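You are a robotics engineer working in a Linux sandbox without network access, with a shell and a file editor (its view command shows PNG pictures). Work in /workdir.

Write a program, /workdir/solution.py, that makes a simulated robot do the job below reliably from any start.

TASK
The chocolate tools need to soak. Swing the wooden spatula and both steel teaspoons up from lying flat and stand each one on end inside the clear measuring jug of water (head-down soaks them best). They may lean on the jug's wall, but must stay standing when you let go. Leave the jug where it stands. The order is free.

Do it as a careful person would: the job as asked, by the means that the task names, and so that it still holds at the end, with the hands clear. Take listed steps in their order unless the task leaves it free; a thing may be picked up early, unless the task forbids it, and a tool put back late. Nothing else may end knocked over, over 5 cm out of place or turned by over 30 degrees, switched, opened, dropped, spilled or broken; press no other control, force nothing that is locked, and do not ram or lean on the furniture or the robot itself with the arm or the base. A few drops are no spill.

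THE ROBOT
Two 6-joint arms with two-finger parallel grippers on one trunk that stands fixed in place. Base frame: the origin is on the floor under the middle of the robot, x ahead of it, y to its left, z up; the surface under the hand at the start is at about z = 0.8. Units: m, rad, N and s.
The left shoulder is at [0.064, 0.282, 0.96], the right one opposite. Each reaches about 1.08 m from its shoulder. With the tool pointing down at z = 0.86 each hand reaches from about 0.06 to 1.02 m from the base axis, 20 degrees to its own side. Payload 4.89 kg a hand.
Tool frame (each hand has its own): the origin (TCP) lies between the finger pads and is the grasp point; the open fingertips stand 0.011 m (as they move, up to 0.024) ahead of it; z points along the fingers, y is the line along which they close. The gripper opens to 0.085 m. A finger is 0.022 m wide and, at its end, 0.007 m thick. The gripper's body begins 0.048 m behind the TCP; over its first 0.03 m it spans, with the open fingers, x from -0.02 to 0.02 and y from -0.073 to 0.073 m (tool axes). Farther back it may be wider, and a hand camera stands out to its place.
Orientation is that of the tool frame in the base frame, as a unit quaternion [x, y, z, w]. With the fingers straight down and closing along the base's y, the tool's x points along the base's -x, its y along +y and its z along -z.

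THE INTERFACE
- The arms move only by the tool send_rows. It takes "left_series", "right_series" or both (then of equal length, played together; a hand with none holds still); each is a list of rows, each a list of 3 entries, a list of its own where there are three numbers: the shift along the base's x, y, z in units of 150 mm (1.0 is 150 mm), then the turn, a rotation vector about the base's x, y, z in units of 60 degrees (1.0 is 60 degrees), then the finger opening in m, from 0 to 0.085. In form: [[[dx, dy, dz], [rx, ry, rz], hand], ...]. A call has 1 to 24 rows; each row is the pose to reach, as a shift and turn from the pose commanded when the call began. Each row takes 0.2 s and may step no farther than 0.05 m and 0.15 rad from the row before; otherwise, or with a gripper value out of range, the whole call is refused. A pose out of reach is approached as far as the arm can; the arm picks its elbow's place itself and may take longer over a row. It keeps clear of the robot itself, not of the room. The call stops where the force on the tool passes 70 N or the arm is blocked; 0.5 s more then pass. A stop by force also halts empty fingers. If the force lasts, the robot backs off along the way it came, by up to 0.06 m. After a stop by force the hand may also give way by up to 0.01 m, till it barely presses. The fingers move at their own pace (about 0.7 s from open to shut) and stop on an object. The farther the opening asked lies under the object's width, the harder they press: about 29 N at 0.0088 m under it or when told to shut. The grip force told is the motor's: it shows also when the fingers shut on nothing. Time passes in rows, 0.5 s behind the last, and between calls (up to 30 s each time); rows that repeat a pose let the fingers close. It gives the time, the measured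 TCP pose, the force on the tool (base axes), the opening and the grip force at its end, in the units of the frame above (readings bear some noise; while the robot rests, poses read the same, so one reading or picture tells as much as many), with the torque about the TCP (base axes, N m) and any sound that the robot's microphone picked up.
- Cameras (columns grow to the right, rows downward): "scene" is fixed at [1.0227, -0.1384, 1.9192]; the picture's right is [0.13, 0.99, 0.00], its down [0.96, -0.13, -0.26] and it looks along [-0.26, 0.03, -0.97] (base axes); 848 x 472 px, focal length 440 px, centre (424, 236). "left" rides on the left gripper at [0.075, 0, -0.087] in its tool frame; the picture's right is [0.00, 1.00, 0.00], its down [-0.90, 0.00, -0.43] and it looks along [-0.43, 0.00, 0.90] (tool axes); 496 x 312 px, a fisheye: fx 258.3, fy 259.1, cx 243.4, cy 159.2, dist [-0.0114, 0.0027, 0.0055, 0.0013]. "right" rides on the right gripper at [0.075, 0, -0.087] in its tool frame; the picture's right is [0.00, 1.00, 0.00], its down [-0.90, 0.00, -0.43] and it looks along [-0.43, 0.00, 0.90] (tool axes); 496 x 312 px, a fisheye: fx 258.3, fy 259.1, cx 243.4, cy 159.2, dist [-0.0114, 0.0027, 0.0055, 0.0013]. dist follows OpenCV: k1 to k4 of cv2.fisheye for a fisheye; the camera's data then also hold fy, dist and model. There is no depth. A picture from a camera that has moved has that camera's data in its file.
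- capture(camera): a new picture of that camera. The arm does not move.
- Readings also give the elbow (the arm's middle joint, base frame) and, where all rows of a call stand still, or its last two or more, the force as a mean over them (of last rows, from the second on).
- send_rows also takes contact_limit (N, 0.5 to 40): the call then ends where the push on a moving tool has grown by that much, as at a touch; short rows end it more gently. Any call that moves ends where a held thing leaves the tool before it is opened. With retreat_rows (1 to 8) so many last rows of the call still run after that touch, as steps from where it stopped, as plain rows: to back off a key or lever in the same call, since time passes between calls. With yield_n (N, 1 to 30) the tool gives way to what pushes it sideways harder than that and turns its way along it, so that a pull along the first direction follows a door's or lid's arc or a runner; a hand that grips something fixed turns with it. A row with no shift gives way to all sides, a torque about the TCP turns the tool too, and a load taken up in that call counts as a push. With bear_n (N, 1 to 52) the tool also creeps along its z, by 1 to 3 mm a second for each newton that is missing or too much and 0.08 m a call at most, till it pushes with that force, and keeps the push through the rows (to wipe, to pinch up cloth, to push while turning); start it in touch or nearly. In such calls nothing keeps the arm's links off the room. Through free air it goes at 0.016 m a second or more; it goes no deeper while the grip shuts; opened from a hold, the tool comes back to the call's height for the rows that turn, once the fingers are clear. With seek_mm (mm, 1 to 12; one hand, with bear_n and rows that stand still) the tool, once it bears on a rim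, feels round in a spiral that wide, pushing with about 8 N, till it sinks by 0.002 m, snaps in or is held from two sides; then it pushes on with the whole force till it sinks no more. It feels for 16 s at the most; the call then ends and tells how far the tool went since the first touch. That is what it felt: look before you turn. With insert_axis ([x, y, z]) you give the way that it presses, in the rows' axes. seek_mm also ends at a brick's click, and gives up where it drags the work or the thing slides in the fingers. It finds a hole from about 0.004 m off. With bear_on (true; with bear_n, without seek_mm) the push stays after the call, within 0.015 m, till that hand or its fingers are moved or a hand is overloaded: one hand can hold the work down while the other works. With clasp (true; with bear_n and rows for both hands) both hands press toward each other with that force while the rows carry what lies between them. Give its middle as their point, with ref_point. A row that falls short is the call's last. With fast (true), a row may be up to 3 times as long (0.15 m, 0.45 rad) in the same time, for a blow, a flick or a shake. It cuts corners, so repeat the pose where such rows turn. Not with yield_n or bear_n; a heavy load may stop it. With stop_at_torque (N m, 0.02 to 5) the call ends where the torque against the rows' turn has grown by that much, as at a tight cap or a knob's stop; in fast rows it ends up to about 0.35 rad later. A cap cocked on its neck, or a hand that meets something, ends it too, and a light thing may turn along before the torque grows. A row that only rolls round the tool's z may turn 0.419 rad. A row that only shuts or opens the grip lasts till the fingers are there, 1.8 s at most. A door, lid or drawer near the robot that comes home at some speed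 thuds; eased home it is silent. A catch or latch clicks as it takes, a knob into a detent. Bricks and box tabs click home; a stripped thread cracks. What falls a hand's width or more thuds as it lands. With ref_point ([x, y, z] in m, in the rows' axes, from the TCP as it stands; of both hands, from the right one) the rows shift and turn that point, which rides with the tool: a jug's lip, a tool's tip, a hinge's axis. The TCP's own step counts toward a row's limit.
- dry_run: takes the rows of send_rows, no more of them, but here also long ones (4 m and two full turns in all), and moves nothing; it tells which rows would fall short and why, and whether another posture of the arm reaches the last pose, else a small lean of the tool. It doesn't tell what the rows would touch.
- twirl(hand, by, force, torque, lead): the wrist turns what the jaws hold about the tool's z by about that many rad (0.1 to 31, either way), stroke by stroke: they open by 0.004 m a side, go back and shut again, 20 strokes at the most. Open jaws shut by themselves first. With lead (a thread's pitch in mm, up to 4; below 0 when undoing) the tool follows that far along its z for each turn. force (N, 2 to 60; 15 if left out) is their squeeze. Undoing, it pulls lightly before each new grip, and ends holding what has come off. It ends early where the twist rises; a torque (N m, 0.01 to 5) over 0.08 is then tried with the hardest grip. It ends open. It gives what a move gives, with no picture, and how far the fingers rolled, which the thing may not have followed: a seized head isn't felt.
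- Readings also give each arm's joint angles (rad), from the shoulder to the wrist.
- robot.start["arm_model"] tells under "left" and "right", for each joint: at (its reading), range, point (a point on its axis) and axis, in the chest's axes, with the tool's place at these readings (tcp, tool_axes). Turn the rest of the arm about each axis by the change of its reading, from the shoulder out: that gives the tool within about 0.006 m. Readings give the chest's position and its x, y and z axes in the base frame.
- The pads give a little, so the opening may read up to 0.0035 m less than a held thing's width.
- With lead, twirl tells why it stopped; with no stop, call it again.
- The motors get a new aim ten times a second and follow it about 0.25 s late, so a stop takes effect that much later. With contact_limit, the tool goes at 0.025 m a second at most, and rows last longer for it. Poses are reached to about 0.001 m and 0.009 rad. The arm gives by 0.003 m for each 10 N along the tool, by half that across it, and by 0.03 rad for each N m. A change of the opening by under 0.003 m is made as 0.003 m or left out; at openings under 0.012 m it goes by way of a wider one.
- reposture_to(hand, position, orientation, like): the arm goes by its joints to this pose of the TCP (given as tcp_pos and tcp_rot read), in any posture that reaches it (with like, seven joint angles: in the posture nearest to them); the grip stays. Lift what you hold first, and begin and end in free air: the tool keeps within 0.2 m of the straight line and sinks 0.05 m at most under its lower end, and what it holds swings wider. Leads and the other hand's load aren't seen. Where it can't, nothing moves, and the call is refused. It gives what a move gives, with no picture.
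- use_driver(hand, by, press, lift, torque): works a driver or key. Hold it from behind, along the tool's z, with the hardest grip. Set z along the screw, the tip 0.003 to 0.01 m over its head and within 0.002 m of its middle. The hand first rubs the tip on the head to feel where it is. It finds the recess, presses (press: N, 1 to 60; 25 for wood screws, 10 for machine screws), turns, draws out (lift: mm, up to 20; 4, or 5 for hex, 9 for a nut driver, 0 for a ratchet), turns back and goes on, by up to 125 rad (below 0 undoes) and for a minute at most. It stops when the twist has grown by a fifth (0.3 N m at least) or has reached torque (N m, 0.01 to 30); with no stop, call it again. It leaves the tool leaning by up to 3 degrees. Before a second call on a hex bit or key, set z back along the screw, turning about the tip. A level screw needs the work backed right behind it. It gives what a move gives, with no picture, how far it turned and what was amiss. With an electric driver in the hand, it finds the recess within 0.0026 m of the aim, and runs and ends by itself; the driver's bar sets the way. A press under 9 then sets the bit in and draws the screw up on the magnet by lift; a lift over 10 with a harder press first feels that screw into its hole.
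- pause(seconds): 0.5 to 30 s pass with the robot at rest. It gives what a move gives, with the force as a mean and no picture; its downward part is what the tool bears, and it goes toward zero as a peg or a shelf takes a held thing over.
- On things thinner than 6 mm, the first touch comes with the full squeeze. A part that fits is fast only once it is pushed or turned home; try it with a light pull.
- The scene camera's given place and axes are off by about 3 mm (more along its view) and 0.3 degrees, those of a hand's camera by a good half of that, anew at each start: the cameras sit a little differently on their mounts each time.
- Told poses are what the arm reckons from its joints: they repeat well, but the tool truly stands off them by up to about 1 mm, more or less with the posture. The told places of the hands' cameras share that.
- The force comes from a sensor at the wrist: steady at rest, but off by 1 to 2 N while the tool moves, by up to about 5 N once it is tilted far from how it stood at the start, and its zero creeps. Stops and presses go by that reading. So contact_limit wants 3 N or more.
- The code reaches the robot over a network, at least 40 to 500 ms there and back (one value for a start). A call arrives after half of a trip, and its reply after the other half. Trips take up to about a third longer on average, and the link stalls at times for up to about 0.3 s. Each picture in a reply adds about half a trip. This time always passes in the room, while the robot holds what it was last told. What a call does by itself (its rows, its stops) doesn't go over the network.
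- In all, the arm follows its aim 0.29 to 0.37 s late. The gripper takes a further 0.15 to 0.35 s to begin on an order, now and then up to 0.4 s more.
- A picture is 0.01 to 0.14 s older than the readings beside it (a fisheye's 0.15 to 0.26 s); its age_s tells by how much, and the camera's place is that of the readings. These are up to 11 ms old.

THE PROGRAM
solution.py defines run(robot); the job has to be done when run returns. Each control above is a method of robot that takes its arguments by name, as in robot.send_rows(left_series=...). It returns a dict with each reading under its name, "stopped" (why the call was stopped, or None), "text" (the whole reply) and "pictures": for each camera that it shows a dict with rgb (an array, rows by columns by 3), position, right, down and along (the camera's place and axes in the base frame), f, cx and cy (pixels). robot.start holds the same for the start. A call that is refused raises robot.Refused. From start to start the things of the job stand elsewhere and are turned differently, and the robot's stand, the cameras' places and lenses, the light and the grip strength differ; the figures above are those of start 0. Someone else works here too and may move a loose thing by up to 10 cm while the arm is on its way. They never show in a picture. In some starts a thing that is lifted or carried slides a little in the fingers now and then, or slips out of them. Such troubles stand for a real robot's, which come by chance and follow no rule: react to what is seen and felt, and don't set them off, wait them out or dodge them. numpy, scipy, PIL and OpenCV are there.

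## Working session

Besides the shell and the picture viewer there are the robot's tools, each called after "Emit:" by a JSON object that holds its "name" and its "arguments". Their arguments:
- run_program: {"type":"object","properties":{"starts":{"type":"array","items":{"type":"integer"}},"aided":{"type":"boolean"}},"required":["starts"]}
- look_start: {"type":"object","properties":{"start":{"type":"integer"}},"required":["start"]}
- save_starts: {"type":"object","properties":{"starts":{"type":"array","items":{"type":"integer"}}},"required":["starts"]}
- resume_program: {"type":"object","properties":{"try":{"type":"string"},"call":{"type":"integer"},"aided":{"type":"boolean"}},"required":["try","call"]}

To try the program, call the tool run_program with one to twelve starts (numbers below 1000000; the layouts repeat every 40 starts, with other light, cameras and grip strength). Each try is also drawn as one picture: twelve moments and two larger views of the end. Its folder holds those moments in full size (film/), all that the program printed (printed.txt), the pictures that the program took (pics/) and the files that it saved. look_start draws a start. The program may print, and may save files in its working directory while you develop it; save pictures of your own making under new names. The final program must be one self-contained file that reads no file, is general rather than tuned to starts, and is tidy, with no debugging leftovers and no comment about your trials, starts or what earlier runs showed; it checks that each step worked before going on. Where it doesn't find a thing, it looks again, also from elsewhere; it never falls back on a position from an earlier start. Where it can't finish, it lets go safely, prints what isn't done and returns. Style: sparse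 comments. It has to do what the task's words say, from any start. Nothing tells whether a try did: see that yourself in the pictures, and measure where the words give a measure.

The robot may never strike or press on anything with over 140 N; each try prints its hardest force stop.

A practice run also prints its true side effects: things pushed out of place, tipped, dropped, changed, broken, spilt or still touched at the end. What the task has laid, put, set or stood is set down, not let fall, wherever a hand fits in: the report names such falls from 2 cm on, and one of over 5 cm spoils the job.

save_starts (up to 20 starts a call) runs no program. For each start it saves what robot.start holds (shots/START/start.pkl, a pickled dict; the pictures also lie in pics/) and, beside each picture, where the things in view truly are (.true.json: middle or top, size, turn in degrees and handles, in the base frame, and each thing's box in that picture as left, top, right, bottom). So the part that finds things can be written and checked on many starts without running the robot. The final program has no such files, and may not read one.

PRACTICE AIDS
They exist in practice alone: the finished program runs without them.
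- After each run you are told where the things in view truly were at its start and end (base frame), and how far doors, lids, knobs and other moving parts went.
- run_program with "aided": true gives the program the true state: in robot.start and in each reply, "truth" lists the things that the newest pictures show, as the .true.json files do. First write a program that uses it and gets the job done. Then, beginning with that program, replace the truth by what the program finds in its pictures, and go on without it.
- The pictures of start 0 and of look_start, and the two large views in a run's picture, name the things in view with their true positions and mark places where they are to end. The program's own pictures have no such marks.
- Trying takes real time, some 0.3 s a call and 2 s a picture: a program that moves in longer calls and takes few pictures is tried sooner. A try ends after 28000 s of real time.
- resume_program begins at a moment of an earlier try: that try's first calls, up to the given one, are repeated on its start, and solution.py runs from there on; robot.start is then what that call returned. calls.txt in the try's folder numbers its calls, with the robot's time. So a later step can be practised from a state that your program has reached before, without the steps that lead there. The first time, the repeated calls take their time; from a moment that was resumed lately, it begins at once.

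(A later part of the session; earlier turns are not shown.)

```bash
cd /workdir/dev/src; cat a_head.py c_arm.py
```

```text
"""Stand the wooden spatula and both teaspoons head-down in the measuring jug.

Each tool is pinched by its handle with the hand leaning toward the head, swung upright and
lowered until it touches the jug's floor. A tool that cannot be pinched that way where it
lies is first laid on a bare spot nearer the robot, or dragged a little with a fingertip;
a teaspoon beyond the fingers' reach is drawn nearer with the spatula.
"""
from collections import Counter
from contextlib import suppress
from dataclasses import dataclass
from functools import cache, partial
from itertools import chain, product

import cv2
import numpy as np
from scipy import ndimage
from scipy.spatial.transform import Rotation

UP = np.array([0.0, 0.0, 1.0])
TABLE = 0.8
COMPASS = np.radians(np.arange(0, 360, 3))

JUG_FLOOR, JUG_WATER, JUG_RIM = TABLE + 0.006, TABLE + 0.05, TABLE + 0.145
BASE_RADIUS, WATER_RADIUS, RIM_RADIUS = 0.047, 0.049, 0.0595


def heading(angle):
    angle = np.asarray(angle, float)
    return np.stack([np.cos(angle), np.sin(angle), np.zeros_like(angle)], -1)


def bearing(vector):
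    return np.arctan2(vector[..., 1], vector[..., 0])


def dot(a, b):
    return (a * b).sum(-1)


def unit(vector):
    return vector / np.linalg.norm(vector, axis=-1, keepdims=True)


def wrap(angle):
    return (angle + np.pi) % (2 * np.pi) - np.pi


def grid(*axes):
    return np.array(list(product(*axes)), float)


def span(half, step):
    return np.arange(-round(half / step), round(half / step) + 1) * step


def level_axes(yaw):
    along = heading(yaw)
    return np.stack([along, np.cross(UP, along), np.broadcast_to(UP, along.shape)], -1)


def carried(position, axes, points):
    """Points of a moving frame, for any number of its poses."""
    return np.asarray(position)[..., None, :] + points @ np.swapaxes(axes, -1, -2)


class Shape:
    """A flat-lying tool: half width and height along its axis, with the head toward +x."""

    def __init__(self, name, colour, trust, profile, parts):
        self.name, self.colour, self.trust, self.parts = name, colour, trust, parts
        self.stations, self.widths, self.heights = np.array(profile).T / 1000
        self.end = self.stations[-1]
        self.tip = np.array([self.end, 0, self.heights[-1]])
        along = np.linspace(-self.end, self.end, round(2 * self.end / 0.01) + 1)
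        self.points = np.array([[u, side * self.width(u), self.height(u)] for u in along for side in (-1, 1)])

    def width(self, u):
        return np.interp(u, self.stations, self.widths)

    def height(self, u):
        return np.interp(u, self.stations, self.heights)

    @cache
    def outline(self, start=-1, stop=1):
        """Evenly spaced points round the tool's edge, the edge's direction at each, and points just outside."""
        side = np.column_stack([self.stations, self.widths])
        corners = np.vstack([side, side[::-1] * [1, -1], side[:1]])
        way = np.concatenate([[0], np.cumsum(np.linalg.norm(np.diff(corners, axis=0), axis=1))])
        marks = np.linspace(0, way[-1], 160, endpoint=False)
        u, v = (np.interp(marks, way, c) for c in corners.T)
        angles = np.arctan2(np.roll(v, -1) - np.roll(v, 1), np.roll(u, -1) - np.roll(u, 1))
        keep = (u >= start) & (u < stop)
        points = np.column_stack([u, v, self.height(u)])[keep]
        return points, angles[keep], points + 0.016 * heading(angles[keep] + np.pi / 2)

    @cache
    def patch(self, start, stop, blur):
        """Points on and around a stretch of the tool, and how far the tool covers each."""
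        reach = self.width(np.linspace(start, stop, 20)).max() + 0.008
        u, v = grid(np.linspace(start, stop, 28), np.linspace(-reach, reach, 19)).T
        inside = np.minimum(self.width(u) - np.abs(v), self.end - np.abs(u))
        return np.column_stack([u, v, self.height(u)]), np.clip(0.5 + inside / blur, 0, 1)


SPOON = Shape("teaspoon", "steel", 0.6,
              [(-70, 2, 2), (-66, 4.5, 2), (-55, 4.6, 1), (-45, 4.4, 2), (-30, 3.7, 4.5), (-10, 2.7, 9),
               (10, 2, 12), (22, 2.3, 13), (27, 8, 12), (35, 13, 11), (45, 14.5, 11), (57, 12.5, 11),
               (66, 7, 11), (70, 1, 11)],
              [(-0.088, -0.035), (-0.035, 0.02), (0.018, 0.08)])
SPATULA = Shape("spatula", "red", 0.25,
                [(-148.5, 2, 7), (-143, 6.5, 7), (-135, 7.5, 7), (-125, 6.5, 7), (-115, 5, 6), (70, 5, 6),
                 (78, 7, 6), (100, 26, 6), (110, 28, 6), (143, 26, 6), (148.5, 15, 6)],
                [(-0.162, -0.06), (-0.06, 0.07), (0.07, 0.162)])
BESIDE_NECK = np.linspace((-0.035, 0.012, 0.004), (0.012, 0.01, 0.012), 14)
FACE_DOWN = Rotation.from_euler("Y", 0.07).as_matrix() * [1, 1, -1]


@dataclass
class Lying:
    shape: Shape
    position: np.ndarray
    yaw: float
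    score: float = 1.0

    @property
    def points(self):
        return carried(self.position, level_axes(self.yaw), self.shape.points)

    def covers(self, places, margin):
        x, y, _ = np.moveaxis((places - self.position) @ level_axes(self.yaw), -1, 0)
        return (np.abs(x) < self.shape.end + margin) & (np.abs(y) < self.shape.width(x) + margin)


@dataclass
class Standing:
    shape: Shape
    side: float
    seen: bool


@dataclass
class Jug:
    position: np.ndarray
    yaw: float
    score: float = 1.0


def apart(a, b):
    return np.linalg.norm(a.position - b.position)


# ---------------------------------------------------------------- the arms

UPPER_ARM, FOREARM, WRIST_OFFSET, WRIST_LINK, TOOL_LENGTH = 0.425, 0.392, 0.134, 0.1, 0.2422
# Joint ranges that keep an arm off itself and the other arm, and away from singular postures.
JOINT_LOW, JOINT_HIGH = np.array([(-1.8, 1.0), (-1.5, 1.9), (0.16, 2.4), (0.6, 3.8), (0.4, 2.4), (-3.02, 3.02)]).T
PAD_HALF = 0.011
WIDE = 0.085
CAMERA_PLACE, CAMERA_PITCH = np.array([0.075, 0, -0.087]), 0.445


class Interrupted(Exception):
    """A step did not go as planned."""


def tool_axes(yaw, tilt):
    """Fingers down with the camera toward yaw, then leaning toward yaw by tilt."""
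    yaw, tilt = np.broadcast_arrays(yaw, tilt)
    sin, cos = np.sin(tilt)[..., None], np.cos(tilt)[..., None]
    x, z = cos * heading(yaw) + sin * UP, sin * heading(yaw) - cos * UP
    return np.stack([x, np.cross(z, x), z], -1)


def fingertip(opening):
    """How far the fingertips stand ahead of the TCP."""
    return np.sqrt(0.0575 ** 2 - (opening / 2 - 0.0057) ** 2) - 0.033


def leeway(joints):
    """The least angle by which a posture lies within the joint ranges."""
    folded = joints[..., 4] + 0.25 * joints[..., 3]
    return np.minimum(np.minimum(joints - JOINT_LOW, JOINT_HIGH - joints).min(-1), 3.1 - folded)


def strain(joints):
    """A cost that grows toward the ends of the joint ranges and a stretched elbow; infinite past them."""
    room = leeway(joints)
    return np.where(room > 0, 2 * np.maximum(0, 0.15 - room) + 2 * np.maximum(0, 0.55 - joints[..., 2]), np.inf)


@cache
def hand_points(opening, step):
    """Points along the outer edges of the fingers, their links and the camera, in tool axes."""
    gap, tip = opening / 2, fingertip(opening)
    edges = [[(x, gap + 0.0075, tip), (x, gap + 0.012, tip - 0.008), (x, gap + 0.013, tip - 0.037)]
             for x in (-PAD_HALF, PAD_HALF)]
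    edges += [[(x, gap + 0.028, tip - 0.044), (x, 0.063 + gap / 4, -0.068), (x, 0.042, -0.095)]
              for x in (-0.0135, 0.0135)]
    edges += [[(x, gap + 0.012, tip - 0.04), (x, 0.02, -0.08)] for x in (-0.0195, 0.0195)]
    edges += [[(-0.056, 0.018, -0.083), (-0.056, 0.018, -0.12)],
              [(0.062, 0.016, -0.095), (0.087, 0.016, -0.082), (0.103, 0.016, -0.105)]]
    points = np.vstack([np.linspace(a, b, int(np.linalg.norm(np.subtract(a, b)) / step) + 2)
                        for edge in edges for a, b in zip(edge, edge[1:])])
    points = np.unique(points.round(5), axis=0)
    return np.vstack([points, points * [1, -1, 1]])


class Arm:
    LINK_RADIUS = 0.048

    def __init__(self, robot, side, readings):
        self.robot, self.side, self.readings = robot, side, readings
        self.sign = 1 if side == "left" else -1
        self.base = np.add(robot.start["chest position"], robot.start["arm_model"][side]["point"][0])
        self.opening = WIDE
        self.failures = Counter()
        self.home = self.solve(self.base + 0.46 * heading(self.sign * 0.4) + 0.22 * UP,
                               tool_axes(np.pi + self.sign * 0.7, 0.0))

    @property
    def position(self):
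        return np.array(self.readings[self.side + "_tcp_pos"])

    @property
    def axes(self):
        return Rotation.from_quat(self.readings[self.side + "_tcp_rot"]).as_matrix()

    @property
    def gap(self):
        return self.readings[self.side + "_finger_gap"]

    @property
    def holds(self):
        return self.opening == 0 and self.gap > 0.001

    @property
    def joints(self):
        joints = self.solve(self.position, self.axes)
        return joints if np.isfinite(joints).all() else np.delete(self.readings[self.side + "_joint angles"], 2)

    def solve(self, position, axes):
        """Joint angles in the elbow-up posture; NaN out of reach."""
        x, z = axes[..., 0], axes[..., 2]
        wrist = position - TOOL_LENGTH * z - self.base
        with np.errstate(invalid="ignore", divide="ignore"):
            pan = bearing(wrist) + self.sign * np.arcsin(WRIST_OFFSET / np.hypot(wrist[..., 0], wrist[..., 1]))
            out, across = heading(pan), heading(pan + np.pi / 2)
            link = unit(np.cross(z, across))
            far, high = dot(wrist - WRIST_LINK * link, out), (wrist - WRIST_LINK * link)[..., 2]
            elbow = np.arccos((far ** 2 + high ** 2 - UPPER_ARM ** 2 - FOREARM ** 2) / (2 * UPPER_ARM * FOREARM))
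            shoulder = np.arctan2(far, high) - np.arctan2(FOREARM * np.sin(elbow), UPPER_ARM + FOREARM * np.cos(elbow))
            return np.stack([-self.sign * pan, shoulder, elbow,
                             shoulder + elbow + np.arctan2(link[..., 2], dot(link, out)),
                             np.arccos(-self.sign * dot(z, across)),
                             self.sign * np.arctan2(dot(np.cross(link, x), z), -dot(link, x))], -1)

    def posture(self, joints):
        """The TCP's position and axes, and points along the links from the elbow to the palm."""
        pan, shoulder, elbow, pitch, yaw, roll = np.moveaxis(joints[..., None], -2, 0)
        out, across = heading(-self.sign * pan[..., 0]), heading(np.pi / 2 - self.sign * pan[..., 0])
        bend = self.base + UPPER_ARM * (np.sin(shoulder) * out + np.cos(shoulder) * UP)
        first = bend + FOREARM * (np.sin(shoulder + elbow) * out + np.cos(shoulder + elbow) * UP)
        second = first - self.sign * WRIST_OFFSET * across
        link = np.cos(pitch - shoulder - elbow) * out + np.sin(pitch - shoulder - elbow) * UP
        third = second + WRIST_LINK * link
        z = np.sin(yaw) * np.cross(across, link) - self.sign * np.cos(yaw) * across
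        x = self.sign * np.sin(roll) * np.cross(z, link) - np.cos(roll) * link
        stretches = ((bend, first, 15), (first + self.sign * 0.015 * across, second, 6),
                     (second - 0.02 * link, third, 5), (third - 0.02 * z, third + 0.125 * z, 6))
        links = np.concatenate([np.linspace(a, b, n, axis=-2) for a, b, n in stretches], -2)
        return third + TOOL_LENGTH * z, np.stack([x, np.cross(z, x), z], -1), links

    def balls(self):
        """Centres and radii of balls that cover the arm as it stands."""
        gap, tip = self.gap / 2, fingertip(min(self.gap, WIDE))
        finger = np.vstack([np.linspace([0, gap + 0.005, tip - 0.005, 0.013], [0, gap + 0.007, tip - 0.035, 0.014], 7),
                            np.linspace([0, gap + 0.013, tip - 0.043, 0.018], [0, 0.04 + gap / 4, -0.07, 0.018], 6)])
        hand = np.vstack([finger, finger * [1, -1, 1, 1], [0, 0, -0.08, 0.045], [0.08, 0, -0.1, 0.035]])
        links = self.posture(self.joints)[2]
        return (np.vstack([carried(self.position, self.axes, hand[:, :3]), links]),
                np.concatenate([hand[:, 3], np.full(len(links), 0.06)]))

    def paths(self, goal):
        """Paths of joint angles to a goal, ever more arched: first with the TCP on a straight course, then swinging."""
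        start, share = self.joints, np.linspace(0, 1, 81)[:, None]
        here, there = self.posture(np.array([start, goal]))[0]
        for straight, arch, ramp in product((True, False), (0, 0.08, 0.16, 0.25, 0.4, 0.6), (0.35, 0.12)):
            rise = arch * (1 - np.clip(1 - np.minimum(share, 1 - share) / ramp, 0, 1) ** 2)
            along = share if ramp > 0.2 else np.clip((share - 0.06) / 0.88, 0, 1)
            path = start + along * (goal - start) - rise * [0, 1, 0, 1, 0, 0]
            if straight:
                path = self.solve(here + along * (there - here) + 0.6 * rise * UP, self.posture(path)[1])
            if leeway(path).min() > min(leeway(start), 0) - 0.02 and np.abs(np.diff(path, axis=0)).max() < 0.15:
                yield path

    def send(self, positions, axes, opening=None, **options):
        """Play poses as rows; gives the reason of a stop, or None."""
        self.opening = self.opening if opening is None else opening
        for first in range(0, len(positions), 24):
            shifts = (np.array(positions[first:first + 24]) - self.position) / 0.15
            turns = Rotation.from_matrix(np.array(axes[first:first + 24]) @ self.axes.T).as_rotvec() / (np.pi / 3)
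            rows = [[shift.tolist(), turn.tolist(), float(self.opening)] for shift, turn in zip(shifts, turns)]
            series = {self.side + "_series": rows}
            if len(rows) > 1 and "fall short" in self.robot.dry_run(**series)["text"]:
                raise Interrupted(f"the way of the {self.side} hand is out of reach")
            self.readings.update(self.robot.send_rows(**series, **options))
            if self.readings["stopped"]:
                return self.readings["stopped"]
        return None

    def arrive(self, stop, position):
        if stop or np.linalg.norm(self.position - position) > 0.01:
            raise Interrupted(f"the {self.side} hand did not arrive ({stop or 'out of reach'})")

    def line(self, position, axes=None, opening=None, step=0.03, **options):
        start, turned = self.position, self.axes
        turn = np.zeros(3) if axes is None else Rotation.from_matrix(axes @ turned.T).as_rotvec()
        count = int(max(np.linalg.norm(position - start) / step, np.linalg.norm(turn) / 0.1)) + 1
        shares = np.arange(1, count + 1)[:, None] / count
        return self.send(start + shares * (position - start), Rotation.from_rotvec(shares * turn).as_matrix() @ turned,
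                         opening, **options)

    def move(self, position, axes=None, opening=None, step=0.03):
        self.arrive(self.line(position, axes, opening, step), position)

    def feel(self, position, step, force=4):
        """Move slowly toward a place; gives whether something was touched on the way."""
        stop = self.line(position, step=step, contact_limit=force)
        if stop and "force on the tool changed" not in stop:
            raise Interrupted(f"the {self.side} hand was stopped ({stop})")
        return bool(stop)

    def grip(self, opening):
        self.send([self.position], [self.axes], opening)

    def pinch(self):
        """Shut the fingers, drawing back as their tips move out."""
        while self.opening > 0.036:
            opening = self.opening - 0.008
            self.move(self.position - (fingertip(opening) - fingertip(self.opening)) * self.axes[:, 2], opening=opening)
        self.grip(0.0)

    def follow(self, path):
        """Go along a dense path of joint angles, easing in and out."""
        positions, axes, _ = self.posture(path)
        turns = Rotation.from_matrix(axes[1:] @ np.swapaxes(axes[:-1], 1, 2)).magnitude()
        way = np.cumsum([0, *np.maximum(np.linalg.norm(np.diff(positions, axis=0), axis=1) / 0.04, turns / 0.115)])
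        paces = np.ones(int(way[-1]) + 2)
        paces[[0, -1]] = 0.5
        marks = np.cumsum(paces) * way[-1] / paces.sum()
        positions, axes, _ = self.posture(np.column_stack([np.interp(marks, way, joint) for joint in path.T]))
        self.arrive(self.send(positions, axes), positions[-1])
```

```bash
cd /workdir/dev/src; cat d_plan.py
```

```text
# ---------------------------------------------------------------- planning

CLUTTER_TOP = TABLE + 0.065
LIFT, DRAG, DRAG_FEE = 0.1, 0.05, 1.6
ABOVE_JUG = (JUG_RIM - JUG_FLOOR + 0.03) * UP
NOTHING = np.empty((0, 3))


@dataclass(eq=False)
class Grip:
    """The TCP's pose in the frame of a lying tool, with the lowest fingertip edge on the table at a station."""
    shape: Shape
    station: float
    tilt: float
    reverse: bool = False
    cost: float = 0.0

    def __post_init__(self):
        self.axes = tool_axes(np.pi * self.reverse, self.tilt)
        self.edge = np.array([-PAD_HALF * np.sign(self.tilt), 0, fingertip(0.01)])
        self.position = np.array([self.station, 0, 0]) - self.axes @ self.edge

    def held(self):
        return (self.shape.points - self.position) @ self.axes

    def pose(self, position, axes, skew=0.0):
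        """The TCP's pose for a pose of the tool, turned by skew about the pinch."""
        turned = axes @ level_axes(skew) @ self.axes
        return position + self.station * axes[..., 0] - turned @ self.edge, turned

    def as_seen(self, picture, position, axes):
        """The grip as the hand's camera shows it, with the TCP at this pose."""
        turned = axes @ self.axes.T
        picture = seen_from(picture, position - turned @ self.position, turned)
        view = TopView(picture, (self.station, -0.07), (1.7 * self.shape.end, 0.07), 0.001)
        slide, pivot = view.find_slip(self.shape, self.station)
        return Grip(self.shape, self.station - slide, self.tilt + pivot)

    def hover(self, axes, up):
        """The shift from the pinch to a place from which the hand's camera sees the tool; higher beside the jug."""
        height = (0.1 if self.shape is SPOON else 0.14) + 0.2 * np.linalg.norm(up - UP, axis=-1, keepdims=True)
        camera = self.position + self.axes @ CAMERA_PLACE
        ahead = camera[0] * (1 if self.reverse else -1)
        near, far = ((camera[2] + height) * np.tan(self.tilt - CAMERA_PITCH + off) for off in (-0.22, 0.22))
        return height * up + (ahead - np.clip(ahead, near, far)) * np.cross(UP, axes[..., 1])

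    def opening(self, skew):
        """The opening that lets both fingers pass the tool."""
        position, axes = self.pose(np.zeros(3), np.eye(3), skew)
        x, y, z = ((self.shape.points - position) @ axes).T
        between = (np.abs(x) < PAD_HALF + 0.006) & (z < self.edge[2] + 0.006) & (z > -0.03)
        return max(0.03 if self.shape is SPOON else 0.044, round(2 * np.abs(y[between]).max() + 0.016, 3))

    def price(self, skew):
        return self.cost + 1.2 * skew ** 2 + 0.2 * abs(skew)


@dataclass(eq=False)
class Hook(Grip):
    """Shut fingertips set down in a teaspoon's bowl or beside a handle, to drag the tool."""
    beside: float = 0.0

    def pose(self, position, axes, skew=0.0):
        return super().pose(position + self.beside * axes[..., 1], axes, skew)

    def held(self):
        return NOTHING

    def opening(self, skew):
        return 0.0

    def price(self, skew):
        return self.cost


@cache
def final_grips(shape):
    """Grips from which a tool can be stood in the jug: the hand leans toward the head."""
    if shape is SPOON:
        return [Grip(shape, -0.033, np.radians(tilt)) for tilt in (51, 56)]
    return [Grip(shape, -0.035, np.radians(tilt), cost=(50 - tilt) / 60) for tilt in (30, 40, 50)]


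@cache
def moving_grips(shape):
    """Grips for laying a tool down elsewhere, the cheapest near its balance point."""
    stations = (0.003, -0.012, -0.03, -0.042, -0.054) if shape is SPOON else (0.03, -0.02, -0.08)
    grips = []
    for station, tilt, reverse in product(stations, (-40, -32, -25, -15, 0, 15, 25, 32, 40, 48, 56), (False, True)):
        head_side = (tilt > 0) != reverse
        if shape is SPOON and station > 0 and (tilt == 0 or head_side and abs(tilt) < 35):
            station -= 0.006
        flimsy = 100 * max(0, -0.03 - station) if shape is SPOON else 0
        cost = abs(tilt) / 150 + 6 * abs(station - stations[0]) + flimsy
        grips.append(Grip(shape, station, np.radians(tilt), reverse, cost))
    return grips


@cache
def raking_grips():
    """Grips that let the spatula reach far ahead of the hand."""
    return [Grip(SPATULA, station, np.radians(tilt), cost=-10 * station)
            for station, tilt in product((-0.04, -0.065, -0.09), (48, 56))]


@cache
def hooks(shape):
    places = list(product((0.005, -0.025) if shape is SPOON else (0.03, -0.06), (-0.024, 0.024)))
    return [Hook(shape, station, np.radians(tilt), cost=tilt / 150 + 20 * abs(beside), beside=beside)
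            for (station, beside), tilt in product(places + [(0.046, 0.0)] * (shape is SPOON), (15, 35, 48, 56))]


@dataclass
class Pick:
    arm: Arm
    grip: Grip
    skew: float
    cost: float

    def pose(self, tool):
        return self.grip.pose(tool.position, level_axes(tool.yaw), self.skew)


@dataclass
class Stand:
    """A pose of the TCP that stands the held tool on the jug's floor, leaning toward a side, and the way out."""
    shape: Shape
    side: float
    position: np.ndarray
    axes: np.ndarray
    retreat: np.ndarray
    cost: float


@dataclass
class Rake:
    """A pose of the TCP that bears the held spatula's edge on the table beyond a teaspoon, and the stroke."""
    position: np.ndarray
    axes: np.ndarray
    stroke: np.ndarray
    cost: float


def box_distance(*gaps):
    """Distance from a box, given the gaps along its axes; negative inside."""
    return np.sqrt(sum(np.maximum(gap, 0) ** 2 for gap in gaps)) + np.minimum(np.max(gaps, 0), 0)


class Room:
    """What the arms have to keep clear of while they go for the first of the tools, and the choices that follow."""

    def __init__(self, view, jug, standing, tools=()):
        self.view, self.jug, self.standing, self.others = view, jug, standing, tools[1:]
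        self.front = view.front_edge(jug.position[0])
        known = (view.places[..., 0] < self.front + 0.01) | view.behind(jug, view.places, 0.075)
        flat = self.footprint(tools, 0.016)
        specks = view.clutter() & ~known & ~flat
        cores = self.way_to(~ndimage.binary_fill_holes(self.way_to(specks) < 0.011)) > 0.026
        self.to_solid = np.minimum(self.way_to(cores) - 0.018, self.way_to(~view.seen & ~known) + 0.01)
        self.to_speck = self.way_to(specks | self.footprint(self.others, 0.005))
        self.to_anything = np.minimum(self.to_solid, self.way_to(specks | flat))

    def footprint(self, tools, margin):
        return np.any([tool.covers(self.view.places, margin) for tool in tools], 0)

    def way_to(self, mask):
        return ndimage.distance_transform_edt(~mask) * self.view.cell

    def lookup(self, values, points):
        cells = np.nan_to_num((points[..., :2] - self.view.low) / self.view.cell).round().astype(int)
        return values[np.clip(cells[..., 0], 0, len(values) - 1), np.clip(cells[..., 1], 0, values.shape[1] - 1)]

    def jug_distance(self, points, hollow=False):
        """Distance from the jug and from a spatula that stands in it."""
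        x, y, z = np.moveaxis((points - self.jug.position) @ level_axes(self.jug.yaw), -1, 0)
        z = z + TABLE
        out = np.hypot(x, y) - np.interp(z, [TABLE, JUG_RIM], [BASE_RADIUS, RIM_RADIUS])
        parts = [box_distance(np.abs(out + 0.001) - 0.0015 if hollow else out, z - JUG_RIM),
                 box_distance(np.abs(x - 0.08) - 0.022, np.abs(y) - 0.013, z - JUG_RIM + 0.005),
                 box_distance(np.abs(x + 0.066) - 0.007, np.abs(y) - 0.02, np.abs(z - JUG_RIM + 0.015) - 0.015)]
        for other in self.standing:
            if other.shape is SPATULA:
                handle = (0.053 + 0.25 * (z - JUG_RIM))[..., None] * heading(other.side - self.jug.yaw)
                off = np.hypot(x - handle[..., 0], y - handle[..., 1]) - 0.008 - 0.2 * np.maximum(z - JUG_RIM, 0)
                parts.append(box_distance(off, z - TABLE - 0.305))
        return np.min(parts, 0)

    def way_up(self, points):
        """The shift by which these points rise 1 m: slanted off the jug's flared wall where they lie beside it."""
        out = (points - self.jug.position) * [1, 1, 0] + np.maximum(0, points[..., 2:] - JUG_RIM) * 100 * UP
        out = np.take_along_axis(out, dot(out, out).argmin(-1)[..., None, None], -2)[..., 0, :]
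        far = np.linalg.norm(out, axis=-1, keepdims=True)
        return UP + np.interp(far, (0.04, 0.042, 0.11, 0.15), (0, 0.3, 0.3, 0)) * heading(bearing(out))

    def clearance(self, arm, joints, hand, hollow=False):
        """Least distance of the links and of the hand's points from the jug, and the undersides of both."""
        position, axes, links = arm.posture(joints)
        points = carried(position, axes, hand)
        return (self.jug_distance(links).min(-1) - arm.LINK_RADIUS, self.jug_distance(points, hollow).min(-1),
                links - arm.LINK_RADIUS * UP, points)

    def risk(self, points, radius):
        """The cost of bringing these points down over clutter."""
        solid = np.clip(1 + (radius - self.lookup(self.to_solid, points)) / 0.012, 0, 1)
        speck = np.clip(1 + (radius - self.lookup(self.to_speck, points)) / 0.012, 0, 1)
        depth = CLUTTER_TOP - points[..., 2]
        return (2.5 * solid * np.clip(depth / 0.03, 0, 1) + 0.3 * speck * np.clip(depth / 0.02 - 2, 0, 1)).max(-1)

    def nearness(self, arm, joints, hand, least):
        """The cost of coming near the jug on ways that each pass through a few postures."""
        gap = np.minimum(*self.clearance(arm, joints, hand)[:2]).min(0)
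        return np.where(gap > least, 30 * np.maximum(0, least + 0.02 - gap), np.inf)

    def crowding(self, arm, joints, hand):
        """The cost of coming near the table and its clutter on such ways."""
        position, axes, links = arm.posture(joints)
        links = links - arm.LINK_RADIUS * UP
        over_table = np.where(links[..., 0] > self.front - 0.04, links[..., 2], np.inf).min((0, 2)) - TABLE
        risk = np.maximum(self.risk(links, 0.035), self.risk(carried(position, axes, hand), 0.0)).max(0)
        return np.where(over_table > 0.015, risk, np.inf)

    def cramping(self, points):
        """The cost of sliding each row of points so near to other things or the table's edge."""
        room = np.min([self.lookup(self.to_solid, points), self.lookup(self.to_speck, points),
                       self.jug_distance(points) - 0.03, points[..., 0] - self.front - 0.04], (0, 2))
        return 20 * np.maximum(0, 0.025 - room)

    def reach_down(self, arm, grip, position, yaw, skew=0.0):
        """The cost of bringing the hand down onto a tool at each of these poses, and of lifting it."""
        tcp, axes = grip.pose(position, level_axes(yaw), skew)
        up = self.way_up(carried(position, level_axes(yaw), grip.shape.points))
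        way = tcp + np.array([0 * up, LIFT * up, *np.linspace(0.05 * up, grip.hover(axes, up), 4)])
        joints = arm.solve(way, axes[None])
        cost = strain(joints).max(0) + grip.price(skew)
        fits = np.isfinite(cost)
        if not fits.any():
            return cost
        hand = hand_points(grip.opening(skew), 0.02)
        if (hand @ grip.axes[2] + grip.position[2])[hand[:, 2] < -0.03].min() < 0.012:
            return cost + np.inf
        joints = joints[:, fits]
        cost[fits] += self.crowding(arm, joints[[0, -1]], hand) + np.max([
            self.nearness(arm, joints, hand, 0.01),
            self.nearness(arm, joints[1:3], np.vstack([hand, grip.held()]), 0.005),
            self.nearness(arm, joints[-1:], hand_points(WIDE, 0.02), 0.02)], 0)
        return cost

    def picks(self, arm, tool, grips, skews):
        """For each grip that can be had, its best pick; the cheapest first."""
        found = []
        for grip in grips:
            best = Pick(arm, grip, 0.0, np.inf)
            for skew in np.radians(sorted(skews, key=abs)):
                if grip.price(skew) < best.cost and grip.opening(skew) < 0.075:
                    cost = self.reach_down(arm, grip, tool.position[None], np.array([tool.yaw]), skew)[0]
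                    best = min(best, Pick(arm, grip, skew, cost + 0.6 * arm.failures[grip]), key=lambda pick: pick.cost)
            found.append(best)
        return sorted((pick for pick in found if np.isfinite(pick.cost)), key=lambda pick: pick.cost)

    def stand(self, arm, grip, blocked=()):
        """The best way to stand a held tool in the jug with its head near the wall, or None."""
        shape = grip.shape
        feet, leans, rolls = ((0.018, 0.014, 0.01), (8, 6), (0,)) if shape is SPOON else ((0.03,), (7,), (0, 180))
        side, foot, lean, roll = grid(np.radians(range(0, 360, 10)), feet, np.radians(leans), np.radians(rolls)).T
        turn = Rotation.from_euler("ZYX", np.column_stack([side + np.pi, np.pi / 2 - lean, roll])).as_matrix()
        origin = self.jug.position + foot[:, None] * heading(side) + (JUG_FLOOR - TABLE) * UP - turn @ shape.tip
        position, axes = origin + turn @ grip.position, turn @ grip.axes
        sideways = -heading(side) * np.sign(dot(heading(side), axes[..., 2]))[:, None]
        retreat = 0.03 * (UP - axes[..., 2]) if shape is SPOON else 0.09 * sideways + 0.05 * UP
        joints = arm.solve(np.array([position, position + ABOVE_JUG, position + retreat]), axes[None])
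        cost = strain(joints).max(0) + 30 * (feet[0] - foot) - lean + 0.15 * (2 - np.sin(joints[0, :, 4]))
        # The spout, opposite the handle, gives a leaning tool no hold.
        cost += 5 * np.maximum(0, 0.6 - np.abs(wrap(side - self.jug.yaw - np.pi)))
        for other in self.standing:
            cost += 2 * (np.abs(wrap(side - other.side)) - 2.1) ** 2
        for other in blocked:
            cost += 8 * np.maximum(0, 1 - np.abs(wrap(side - other.side)))
        fits = np.isfinite(cost)
        if not fits.any():
            return None
        to_links, to_hand, _, _ = self.clearance(arm, joints[0, fits], hand_points(0.016, 0.004), hollow=True)
        cost[fits] += np.where((to_links > 0.012) & (to_hand > 0.002), 100 * np.maximum(0, 0.009 - to_hand), np.inf)
        best = np.nan_to_num(cost, nan=np.inf).argmin()
        if not np.isfinite(cost[best]):
            return None
        return Stand(shape, side[best], position[best], axes[best], retreat[best], cost[best])

    def rake(self, arm, grip, spoon):
        """The best way to draw a teaspoon nearer with the spatula, held face down and steep, or None."""
        outward = bearing(spoon.position - arm.base)
        yaw, pitch, length = grid(outward + span(0.7, 0.1), np.radians((44, 50, 56, 62)), (0.07, 0.1, 0.13)).T
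        x, y, _ = np.moveaxis((spoon.points - spoon.position) @ level_axes(yaw), -1, 0)
        edge = spoon.position + (np.where(np.abs(y) < 0.03, x, 0).max(1) + 0.015)[:, None] * heading(yaw)
        turn = Rotation.from_euler("ZYX", np.column_stack([yaw, pitch, np.full_like(yaw, np.pi)])).as_matrix()
        position, axes = edge + turn @ (grip.position - SPATULA.tip) - 0.01 * UP, turn @ grip.axes
        stroke = -length[:, None] * heading(yaw)
        joints = arm.solve(np.array([position, position + stroke, position + LIFT * UP]), axes[None])
        blade = carried(edge, level_axes(yaw), grid((-0.03, 0, 0.02), span(0.028, 0.014), (0,)))
        swept = np.concatenate([blade, spoon.points + 0.7 * stroke[:, None]], 1)
        hand = hand_points(0.01, 0.02)
        still_far = np.maximum(0, np.linalg.norm(spoon.position + 0.7 * stroke - arm.base, axis=1) - 0.98)
        cost = (strain(joints).max(0) + self.crowding(arm, joints, hand) + self.nearness(arm, joints, hand, 0.015)
                + self.cramping(swept) + 10 * still_far)
        # A flat blade wedges what it meets, and rides over the thin end of the handle.
        cost += 2 * np.cos(pitch) + 8 * np.maximum(0, -np.cos(yaw - spoon.yaw) - 0.75)
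        best = np.nan_to_num(cost, nan=np.inf).argmin()
        return Rake(position[best], axes[best], stroke[best], cost[best]) if np.isfinite(cost[best]) else None

    def spots(self, shape, near):
        """Poses on bare table, well behind its edge, with a cost for each and for the way there."""
        x, y, yaw = grid(np.arange(0.08, 0.3, 0.035) + self.front, span(0.6, 0.04), np.radians(range(0, 360, 20))).T
        position = np.column_stack([x, y, np.full_like(x, TABLE)])
        points = carried(position, level_axes(yaw), shape.points)
        room = np.minimum(self.lookup(self.to_anything, points), self.jug_distance(points) - 0.04).min(1)
        inside = points[..., 0].min(1) - self.front
        way = np.linspace(near, position, 12)
        over_things = np.clip(1 - np.minimum(self.lookup(self.to_solid, way), self.jug_distance(way)) / 0.07, 0, 1)
        cost = (15 * np.maximum(0, 0.04 - room) + 8 * np.maximum(0, 0.07 - inside) + 2 * over_things.mean(0)
                + 4 * np.maximum(0, x - self.front - 0.16) + 0.6 * np.linalg.norm(position - near, axis=1))
        keep = (room > 0.015) & (inside > 0.03)
        return position[keep], yaw[keep], cost[keep]

    def finals(self, arms, shape):
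        """The arms and grips with which a tool can be stood in the jug, each with its cost."""
        stands = [(arm, grip, self.stand(arm, grip)) for arm, grip in product(arms, final_grips(shape))]
        return [(arm, grip, stand.cost) for arm, grip, stand in stands if stand and self.lookouts(arm, 0, grip.held())]

    def plan(self, arms, tool, finals, patience):
        """A pick and, unless it is one of the finals, the pose to which it moves the tool."""
        if not finals:
            return None, None
        skews = (0,) if tool.shape is SPOON else (-20, -10, 0, 10, 20)
        options = [(pick.cost + extra, pick, None) for arm, grip, extra in finals
                   for pick in self.picks(arm, tool, [grip], skews)]
        fee = min(final[2] for final in finals) + patience
        if all(option[0] > fee for option in options):
            options += self.relays(arms, tool, finals, patience - 0.5)
        if all(option[0] > fee + DRAG_FEE for option in options):
            options += self.drags(arms, tool, fee + DRAG_FEE)
        return min(options, key=lambda option: option[0], default=(0, None, None))[1:]

    def relays(self, arms, tool, finals, fee):
        position, yaw, cost = self.spots(tool.shape, tool.position)
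        cost += fee + np.min([self.reach_down(arm, grip, position, yaw) + extra for arm, grip, extra in finals], 0)
        keep = np.argsort(cost)[:400]
        position, yaw, cost = position[keep], yaw[keep], cost[keep]
        options = []
        for arm in arms:
            for pick in self.picks(arm, tool, moving_grips(tool.shape), range(-50, 51, 10))[:8]:
                turn = np.abs(wrap(yaw - tool.yaw - pick.skew))
                total = cost + pick.cost + 0.5 * self.reach_down(arm, pick.grip, position, yaw) + 0.03 * turn
                if np.isfinite(total).any():
                    best = total.argmin()
                    options.append((total[best], pick, Lying(tool.shape, position[best], yaw[best])))
        return options

    def drags(self, arms, tool, fee):
        ways = COMPASS[::10]
        position, yaw = tool.position + DRAG * heading(ways), np.full(len(ways), tool.yaw)
        fee = fee + self.cramping(carried(position, level_axes(yaw), tool.shape.points))
        options = []
        for arm in arms:
            far = np.linalg.norm(position - arm.base, axis=1)
            cost = fee + 8 * np.maximum(0, far - max(0.95, far.min()))
            for pick in self.picks(arm, tool, hooks(tool.shape), range(-180, 180, 12)):
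                hook = pick.grip
                total = (cost + 0.5 * pick.cost + 0.3 * self.reach_down(arm, hook, position, yaw, pick.skew)
                         + 0.5 * arm.failures[hook.station, hook.beside])
                total[hook.beside * np.sin(tool.yaw - ways) < 0.7 * abs(hook.beside)] = np.inf
                options.append((total.min(), pick, Lying(tool.shape, position[total.argmin()], tool.yaw)))
        return [option for option in options if np.isfinite(option[0])]

    def lookouts(self, arm, yaw, held):
        """Poses for looking into the jug, with a held tool beside it and over the table; the best first."""
        turn, shift, back = grid(span(np.pi, 0.35), (-0.08, 0.08) if len(held) else (0,), (0.03, 0.1, 0.17)).T
        axes = tool_axes(yaw + turn, -0.1 - 1.7 * back)
        height = 0.18 - (axes[:, 2] @ held.T).min(1) if len(held) else np.full(len(turn), 0.33)
        offset = np.column_stack([back, shift, height])
        position = self.jug.position + (level_axes(yaw + turn) @ offset[..., None])[..., 0]
        cost = (strain(arm.solve(position, axes)) + 0.5 * np.abs(turn) + np.linalg.norm(position - arm.position, axis=1)
                + 8 * back + 10 * np.maximum(0, self.front + 0.1 - position[:, 0]))
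        clear = self.jug_distance(carried(position, axes, np.vstack([hand_points(WIDE, 0.02), held]))).min(1) > 0.02
        return [(position[i], axes[i]) for i in np.argsort(cost) if clear[i] and np.isfinite(cost[i])]

    def route(self, arm, goal, held):
        """A path of joint angles to the goal, arched as far as it takes to pass over everything."""
        routes, hand = [], np.vstack([hand_points(arm.opening, 0.02), held])
        for path in arm.paths(goal):
            to_links, to_hand, links, points = self.clearance(arm, path, hand)
            low = np.concatenate([links, points], 1)
            height = np.where(low[..., 0] > self.front - 0.05, low[..., 2], 2.0).min(1) - CLUTTER_TOP
            gaps = np.array([to_links, to_hand, height])
            growth = np.linspace(0, 0.15, len(path))
            at_ends = np.minimum(gaps[:, :1] + growth, gaps[:, -1:] + growth[::-1])
            wanted = np.minimum([[0.035], [0.035], [0.024]], at_ends - 0.002)
            if (gaps < np.maximum(0.6 * wanted, 0.002))[:2, 1:].any():
                continue
            routes.append(((gaps - wanted).min(), path))
            if routes[-1][0] >= 0:
                return path
        shortfall, path = max(routes, key=lambda route: route[0], default=(-1, None))
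        if shortfall < -0.014:
            raise Interrupted(f"no clear way for the {arm.side} arm")
        return path
```

```bash
cd /workdir/dev/src; head -c 29000 e_job.py
```

```text
# ---------------------------------------------------------------- the job

LIKELY = {SPOON: 0.55, SPATULA: 0.43}
SURE = {SPOON: 0.47, SPATULA: 0.42}
WIDEST_GAP = {SPOON: 0.0105, SPATULA: 0.016}
JUG_SURE, STANDS_SURE = 0.22, 0.35
ROLLED_GAP = 0.0042
NEAR, REACH = 1.0, 1.19
SWEEP = grid((0.75, 0.92), (-0.3, 0.0, 0.3), (TABLE,))


class Job:
    def __init__(self, robot):
        self.robot, self.readings = robot, dict(robot.start)
        self.troubles = (Interrupted, robot.Refused)
        self.arms = [Arm(robot, side, self.readings) for side in ("left", "right")]
        self.standing, self.misses, self.vain_searches = [], [], []
        self.room = self.jug_in_scene = self.taken = None
        self.rolls = 0

    @property
    def todo(self):
        done = Counter(tool.shape for tool in self.standing if tool.seen)
        return list((Counter([SPOON, SPOON, SPATULA]) - done).elements())

    def view(self, camera, low, high, cell):
        self.readings.update(self.robot.pause(seconds=0.5))
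        picture = self.robot.capture(camera=camera)["pictures"][camera]
        hidden = np.any([silhouette(picture, *arm.balls()) for arm in self.arms], 0)
        return TopView({**picture, "hidden": hidden}, low, high, cell)

    def close_view(self, arm, middle, half):
        return self.view(arm.side, middle - half, middle + half, 0.001)

    def nearest(self, place):
        return min(self.arms, key=lambda arm: np.linalg.norm(arm.base - place))

    def go(self, arm, position, axes, held=NOTHING):
        """Travel to a pose; an empty hand opens out of its camera's way only once it is there."""
        for other in self.arms:
            if other is not arm:
                self.park(other)
        goal = arm.solve(position, axes)
        if not np.isfinite(strain(goal)):
            raise Interrupted(f"the {arm.side} hand cannot reach {position.round(2)}")
        arm.follow(self.room.route(arm, goal, held))
        if not len(held) and arm.opening < WIDE:
            arm.grip(WIDE)

    def park(self, arm):
        if np.abs(arm.joints - arm.home).max() > 0.1 and not arm.holds:
            arm.follow(self.room.route(arm, arm.home, NOTHING))

    def rise(self, arm):
        """Lift the hand and what it holds clear of the table, and out of the jug if they are in it."""
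        points = np.vstack([hand_points(arm.opening, 0.02), self.taken[0].held() if arm.holds else NOTHING])
        points = carried(arm.position, arm.axes, points)
        at_jug = np.linalg.norm((points - self.room.jug.position)[:, :2], axis=1) < RIM_RADIUS
        height = (np.where(at_jug, JUG_RIM, CLUTTER_TOP) + 0.02 - points[:, 2]).max()
        if height > 0:
            arm.line(arm.position + height * self.room.way_up(points), step=0.015)

    def overlook(self, place, half):
        """A view of a stretch of the table from a hand's camera high above it."""
        arm = self.nearest(place)
        inward, back = bearing(arm.base - place), np.array([0.13, 0.2, 0.27, 0.34])
        position, axes = place + back[:, None] * heading(inward) + 0.34 * UP, tool_axes(inward, 0.26 - 2 * back)
        best = np.argmin(strain(arm.solve(position, axes)) + back)
        self.go(arm, position[best], axes[best])
        return self.close_view(arm, place, half)

    def sweep(self):
        """Views of the whole table, from other places at each search so that the fingers hide other parts."""
        for place in SWEEP + 0.06 * heading(2 * len(self.vain_searches)):
            with suppress(Interrupted):
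                yield self.overlook(place, 0.3)

    def find_jug(self, scene):
        """Settle where the jug stands, unless the scene camera shows it unmoved."""
        in_scene = scene.find_jug()
        if self.jug_in_scene and apart(in_scene, self.jug_in_scene) < 0.005:
            return
        self.room = Room(scene, in_scene, self.standing)
        for guess in chain([in_scene], (view.find_jug() for view in self.sweep())):
            if guess.score > JUG_SURE:
                self.room, arm = Room(scene, guess, self.standing), self.nearest(guess.position)
                with suppress(Interrupted):
                    self.look_at_jug(arm, bearing(arm.base - guess.position))
                    self.jug_in_scene = in_scene
                    return
        self.vain_searches.append(Jug)
        raise Interrupted("the jug is nowhere to be seen")

    def look_at_jug(self, arm, yaw, held=NOTHING):
        """Bring the jug's place up to date from above; gives the view."""
        for rank in (0, 2, 4, 0):
            poses, jug = self.room.lookouts(arm, yaw, held), self.room.jug
            if not poses:
                break
            self.go(arm, *poses[rank % len(poses)], held)
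            view = self.close_view(arm, jug.position, 0.22)
            seen = view.find_jug()
            if seen.score > JUG_SURE + 0.5 * apart(seen, jug):
                self.room.jug = Jug(seen.position, jug.yaw)
                if apart(seen, jug) < 0.025:
                    return view
        self.jug_in_scene = None
        raise Interrupted("the jug is not where it seemed")

    def candidates(self, view, shape, known):
        """What may be a tool that still lies on the table and is no part of a known one; the likeliest first."""
        def merit(tool):
            misses = sum(apart(tool, miss) < 0.03 for miss in self.misses)
            return tool.score + 0.03 * self.vain_searches.count(shape) - 0.12 * misses

        found = [tool for tool in view.find_tools(shape)
                 if merit(tool) > LIKELY[shape] and not view.behind(self.room.jug, tool.position, 0.055)
                 and not any(other.covers(tool.points, 0.015).mean() > 0.8 for other in known)
                 and np.hypot(*(tool.points - self.nearest(tool.position).base).T[:2]).min() < REACH]
        return sorted(found, key=merit, reverse=True)[:self.todo.count(shape)]

    def survey(self):
        """The tool to take next: the teaspoons come first, as the spatula would stand in the hand's way."""
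        scene = self.view("scene", (0.36, -0.7), (1.3, 0.75), 0.002)
        self.find_jug(scene)
        known = []
        for shape in reversed(dict.fromkeys(self.todo)):
            known += self.candidates(scene, shape, known)
        shape = min(self.todo, key=lambda shape: self.vain_searches.count(shape) + (shape is SPATULA))
        likely = [tool for tool in known if tool.shape is shape]
        for found in chain([likely], (self.candidates(view, shape, known) for view in self.sweep())):
            if found:
                others = [tool for tool in known if tool is not found[0]]
                self.room = Room(scene, self.room.jug, self.standing, [found[0], *others])
                return found[0]
        self.vain_searches.append(shape)
        self.misses.clear()
        if self.taken and self.taken[0].shape is shape:
            self.recount(shape)
        raise Interrupted(f"no {shape.name} in sight on the table")

    def spot_again(self, view, tool):
        """The tool as a close view shows it; elsewhere than it was, and most of all on another, it must match well."""
        def merit(seen):
            moved = np.clip(apart(seen, tool) / 0.03 - 0.5, 0, 1)
            overlap = max((other.covers(seen.points, 0.02).mean() for other in self.room.others), default=0)
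            return seen.score - moved * (0.1 + 0.2 * overlap)

        best = max(view.find_tools(tool.shape), key=merit)
        return best if merit(best) > SURE[tool.shape] else None

    def hover_over(self, tool, finals, patience):
        """Bring a hand over a tool; gives the pick, the tool as seen from there, and where to move it first."""
        for _ in range(5):
            pick, spot = self.room.plan(self.arms, tool, finals, patience)
            if pick is None:
                break
            position, axes = pick.pose(tool)
            self.go(pick.arm, position + pick.grip.hover(axes, self.room.way_up(tool.points)), axes)
            half = tool.shape.end + 0.13
            seen = self.spot_again(self.close_view(pick.arm, tool.position, half), tool)
            if seen and self.still_fits(pick, tool, seen):
                return pick, seen, spot
            if not seen:
                pick.arm.failures[pick.grip] += 1
                seen = self.spot_again(self.overlook(tool.position, half), tool)
            if not seen:
                break
            tool = seen
        self.misses.append(tool)
        raise Interrupted(f"no {tool.shape.name} to take hold of at {tool.position.round(2)}")

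    def still_fits(self, pick, planned, seen):
        cost = self.room.reach_down(pick.arm, pick.grip, seen.position[None], np.array([seen.yaw]), pick.skew)[0]
        return apart(planned, seen) < 0.025 and abs(wrap(planned.yaw - seen.yaw)) < 0.2 and cost < pick.cost + 1

    def drag(self, pick, tool, spot):
        arm, shift = pick.arm, spot.position - tool.position
        position, axes = pick.pose(tool)
        position, up = position - 0.004 * unit(shift), self.room.way_up(tool.points)
        arm.failures[pick.grip.station, pick.grip.beside] += 1
        arm.grip(0.0)
        arm.move(position + 0.05 * up, axes)
        arm.move(position + 0.03 * up)
        if arm.feel(position - 0.006 * up, 0.002):
            arm.feel(arm.position + 1.2 * shift, 0.004, 15)
        self.rise(arm)

    def pick_up(self, pick, tool):
        arm, grip, up = pick.arm, pick.grip, self.room.way_up(tool.points)
        position, axes = pick.pose(tool)
        arm.grip(grip.opening(pick.skew))
        arm.move(position + 0.05 * up, axes)
        touch = position + (fingertip(0.01) - fingertip(arm.opening)) * axes[:, 2]
        arm.move(touch + 0.025 * up, axes)
        on_table = arm.feel(touch - 0.008 * up, 0.002) and arm.position[2] < touch[2] + 0.004
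        if on_table:
            arm.move(arm.position + 0.0005 * UP)
            arm.pinch()
            if arm.gap > WIDEST_GAP[tool.shape]:
                arm.grip(max(0.034, arm.gap + 0.01))
                self.misses.append(tool)
        self.taken = grip, position, axes
        if not arm.holds:
            arm.failures[grip] += 1
            raise Interrupted(f"missed the {tool.shape.name}" if on_table else "the fingers did not meet the table")
        arm.move(arm.position + 0.03 * up, step=0.012)
        arm.move(position + LIFT * up, step=0.025)
        if not arm.holds:
            raise Interrupted(f"lost the {tool.shape.name}")

    def lay_down(self, arm, grip, position, axes):
        up = self.room.way_up(carried(position, axes, grip.held()))
        self.go(arm, position + LIFT * up, axes, grip.held())
        arm.move(position + 0.03 * up)
        self.set_down(arm, position - 0.006 * up)

    def set_down(self, arm, lowest):
        arm.feel(lowest, 0.002)
        arm.move(arm.position + 0.001 * UP)
        arm.grip(0.034)
        self.rise(arm)

    def check_hold(self, arm, shape):
        """A teaspoon that has rolled onto its faces between the pads would topple when let go."""
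        if not arm.holds:
            raise Interrupted(f"lost the {shape.name}")
        if arm.gap < ROLLED_GAP and self.rolls < 12:
            self.rolls += 1
            raise Interrupted(f"the {shape.name} has rolled in the fingers")

    def put_in(self, arm, taken):
        grip, blocked = taken, []
        for _ in range(4):
            self.check_hold(arm, grip.shape)
            stand = self.room.stand(arm, grip, blocked)
            if stand:
                yaw = stand.side + np.pi * (stand.axes[:, 0] @ heading(stand.side) < 0)
                picture = self.look_at_jug(arm, yaw, grip.held()).picture
                self.check_hold(arm, grip.shape)
                grip = taken.as_seen(picture, arm.position, arm.axes)
                stand = self.room.stand(arm, grip, blocked)
            if not stand:
                break
            self.go(arm, stand.position + ABOVE_JUG, stand.axes, grip.held())
            self.check_hold(arm, grip.shape)
            if self.lower(arm, stand):
                self.check_hold(arm, grip.shape)
                return self.let_go(arm, stand)
            blocked.append(stand)
            arm.move(stand.position + ABOVE_JUG, step=0.015)
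        raise Interrupted(f"the {grip.shape.name} does not get down to the jug's floor")

    def lower(self, arm, stand):
        """Lower the held tool; gives whether it now rests on the floor with the jug's water round it."""
        if arm.feel(stand.position + 0.016 * UP, 0.02):
            return False
        if stand.shape is SPOON and self.rolls > 1:
            # Bearing on the floor hard enough to feel it keeps rolling this teaspoon: stop just short.
            arm.feel(stand.position + 0.003 * UP, 0.0013, 3)
        elif not arm.feel(stand.position - 0.018 * UP, 0.0013, 3):
            return False
        place = self.room.jug.position
        return arm.position[2] < stand.position[2] + 0.013 and self.close_view(arm, place, 0.2).shows_water(place)

    def let_go(self, arm, stand):
        arm.move(arm.position + 0.0005 * UP)
        arm.grip(0.016 if stand.shape is SPOON else 0.045)
        self.standing.append(Standing(stand.shape, stand.side, seen=False))
        arm.move(arm.position + stand.retreat, step=0.015)
        if stand.shape is SPOON:
            arm.move(arm.position + 0.06 * UP)
            view = self.look_at_jug(arm, stand.side + np.pi)
        else:
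            view = self.close_view(arm, self.room.jug.position, 0.3)
        if not self.confirm(view, stand.shape, stand.side + span(0.4, 0.02)):
            self.recount(stand.shape)

    def confirm(self, view, shape, sides):
        """Gives whether the view shows one more tool standing in the jug on one of these sides, and notes it."""
        for other in self.standing:
            sides = sides[np.abs(wrap(sides - other.side)) >= 0.6 * other.seen]
        side, match = view.find_standing(shape, self.room.jug, sides) if len(sides) else (0, 0)
        if match > STANDS_SURE:
            self.standing[:] = [other for other in self.standing if other.seen or other.shape is not shape]
            self.standing.append(Standing(shape, side, seen=True))
        return match > STANDS_SURE

    def recount(self, shape):
        """Look across the jug from all round for a tool that is not accounted for."""
        self.clear_hands()
        arm = self.nearest(self.room.jug.position)
        for turn in (0, 1.6, -1.6, np.pi):
            view = self.look_at_jug(arm, bearing(arm.base - self.room.jug.position) + turn)
            if self.confirm(view, shape, bearing(self.room.jug.position - view.camera) + span(1.0, 0.02)):
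                return

    def take(self, tool, finals):
        """Work toward holding a tool in one of the final grips; gives the pick once it is held so."""
        for patience in (0.9, 2.0, 4.0, 8.0):
            pick, tool, spot = self.hover_over(tool, finals, patience)
            if isinstance(pick.grip, Hook):
                self.drag(pick, tool, spot)
                break
            self.pick_up(pick, tool)
            if spot is None:
                return pick
            self.lay_down(pick.arm, pick.grip, *pick.grip.pose(spot.position, level_axes(spot.yaw)))
            tool = spot
        return None

    def rake_in(self, far):
        """Draw a teaspoon that no fingertip reaches nearer with the spatula."""
        room, rakes = self.room, {}
        tools = sorted(room.others, key=lambda tool: tool.shape is SPOON)
        spoon = self.spot_again(self.overlook(far.position, 0.2), far)
        if spoon and spoon.score > LIKELY[SPOON] and tools and tools[0].shape is SPATULA:
            rakes = {(arm, grip): room.rake(arm, grip, spoon) for arm, grip in product(self.arms, raking_grips())}
        finals = [(arm, grip, rake.cost) for (arm, grip), rake in rakes.items() if rake]
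        if not finals:
            self.misses.append(far)
            raise Interrupted(f"no teaspoon within reach at {far.position.round(2)}")
        self.room = Room(room.view, room.jug, self.standing, [*tools, spoon])
        if pick := self.take(tools[0], finals):
            arm, rake = pick.arm, rakes[pick.arm, pick.grip]
            self.go(arm, rake.position + LIFT * UP, rake.axes, pick.grip.held())
            self.misses.append(far)
            arm.feel(rake.position, 0.005)
            arm.feel(arm.position + rake.stroke, 0.005, 8)

    def stand_next(self):
        tool = self.survey()
        finals = self.room.finals(self.arms, tool.shape)
        far = tool.shape is SPOON and np.linalg.norm(tool.position - self.nearest(tool.position).base) > NEAR
        if far and self.room.plan(self.arms, tool, finals, 8.0)[0] is None:
            self.rake_in(tool)
        elif pick := self.take(tool, finals):
            self.put_in(pick.arm, pick.grip)

    def withdraw(self, arm):
        """Rise, lay a tool that is still held back where it was, and park."""
        if arm.opening == 0 and not arm.holds:
            arm.grip(0.016)
        self.rise(arm)
        if arm.holds:
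            self.lay_down(arm, *self.taken)
        self.park(arm)

    def clear_hands(self):
        for arm, tries_left in product(self.arms, (2, 1, 0)):
            try:
                self.withdraw(arm)
            except self.troubles as trouble:
                print("Backing off:", trouble)
                with suppress(*self.troubles):
                    if arm.holds and not tries_left:
                        self.set_down(arm, np.array([*arm.position[:2], TABLE]))
                    arm.line(arm.position + 0.05 * UP, step=0.02)

    def run(self):
        for _ in range(60):
            try:
                self.stand_next()
            except self.troubles as trouble:
                print("Trying again:", trouble)
            self.clear_hands()
            if not self.todo or len(self.vain_searches) == 4:
                break
        if self.todo:
            print("Not seen standing in the jug:", ", ".join(shape.name for shape in self.todo))
        else:
            print("The spatula and both teaspoons stand in the jug.")


def run(robot):
    Job(robot).run()
```

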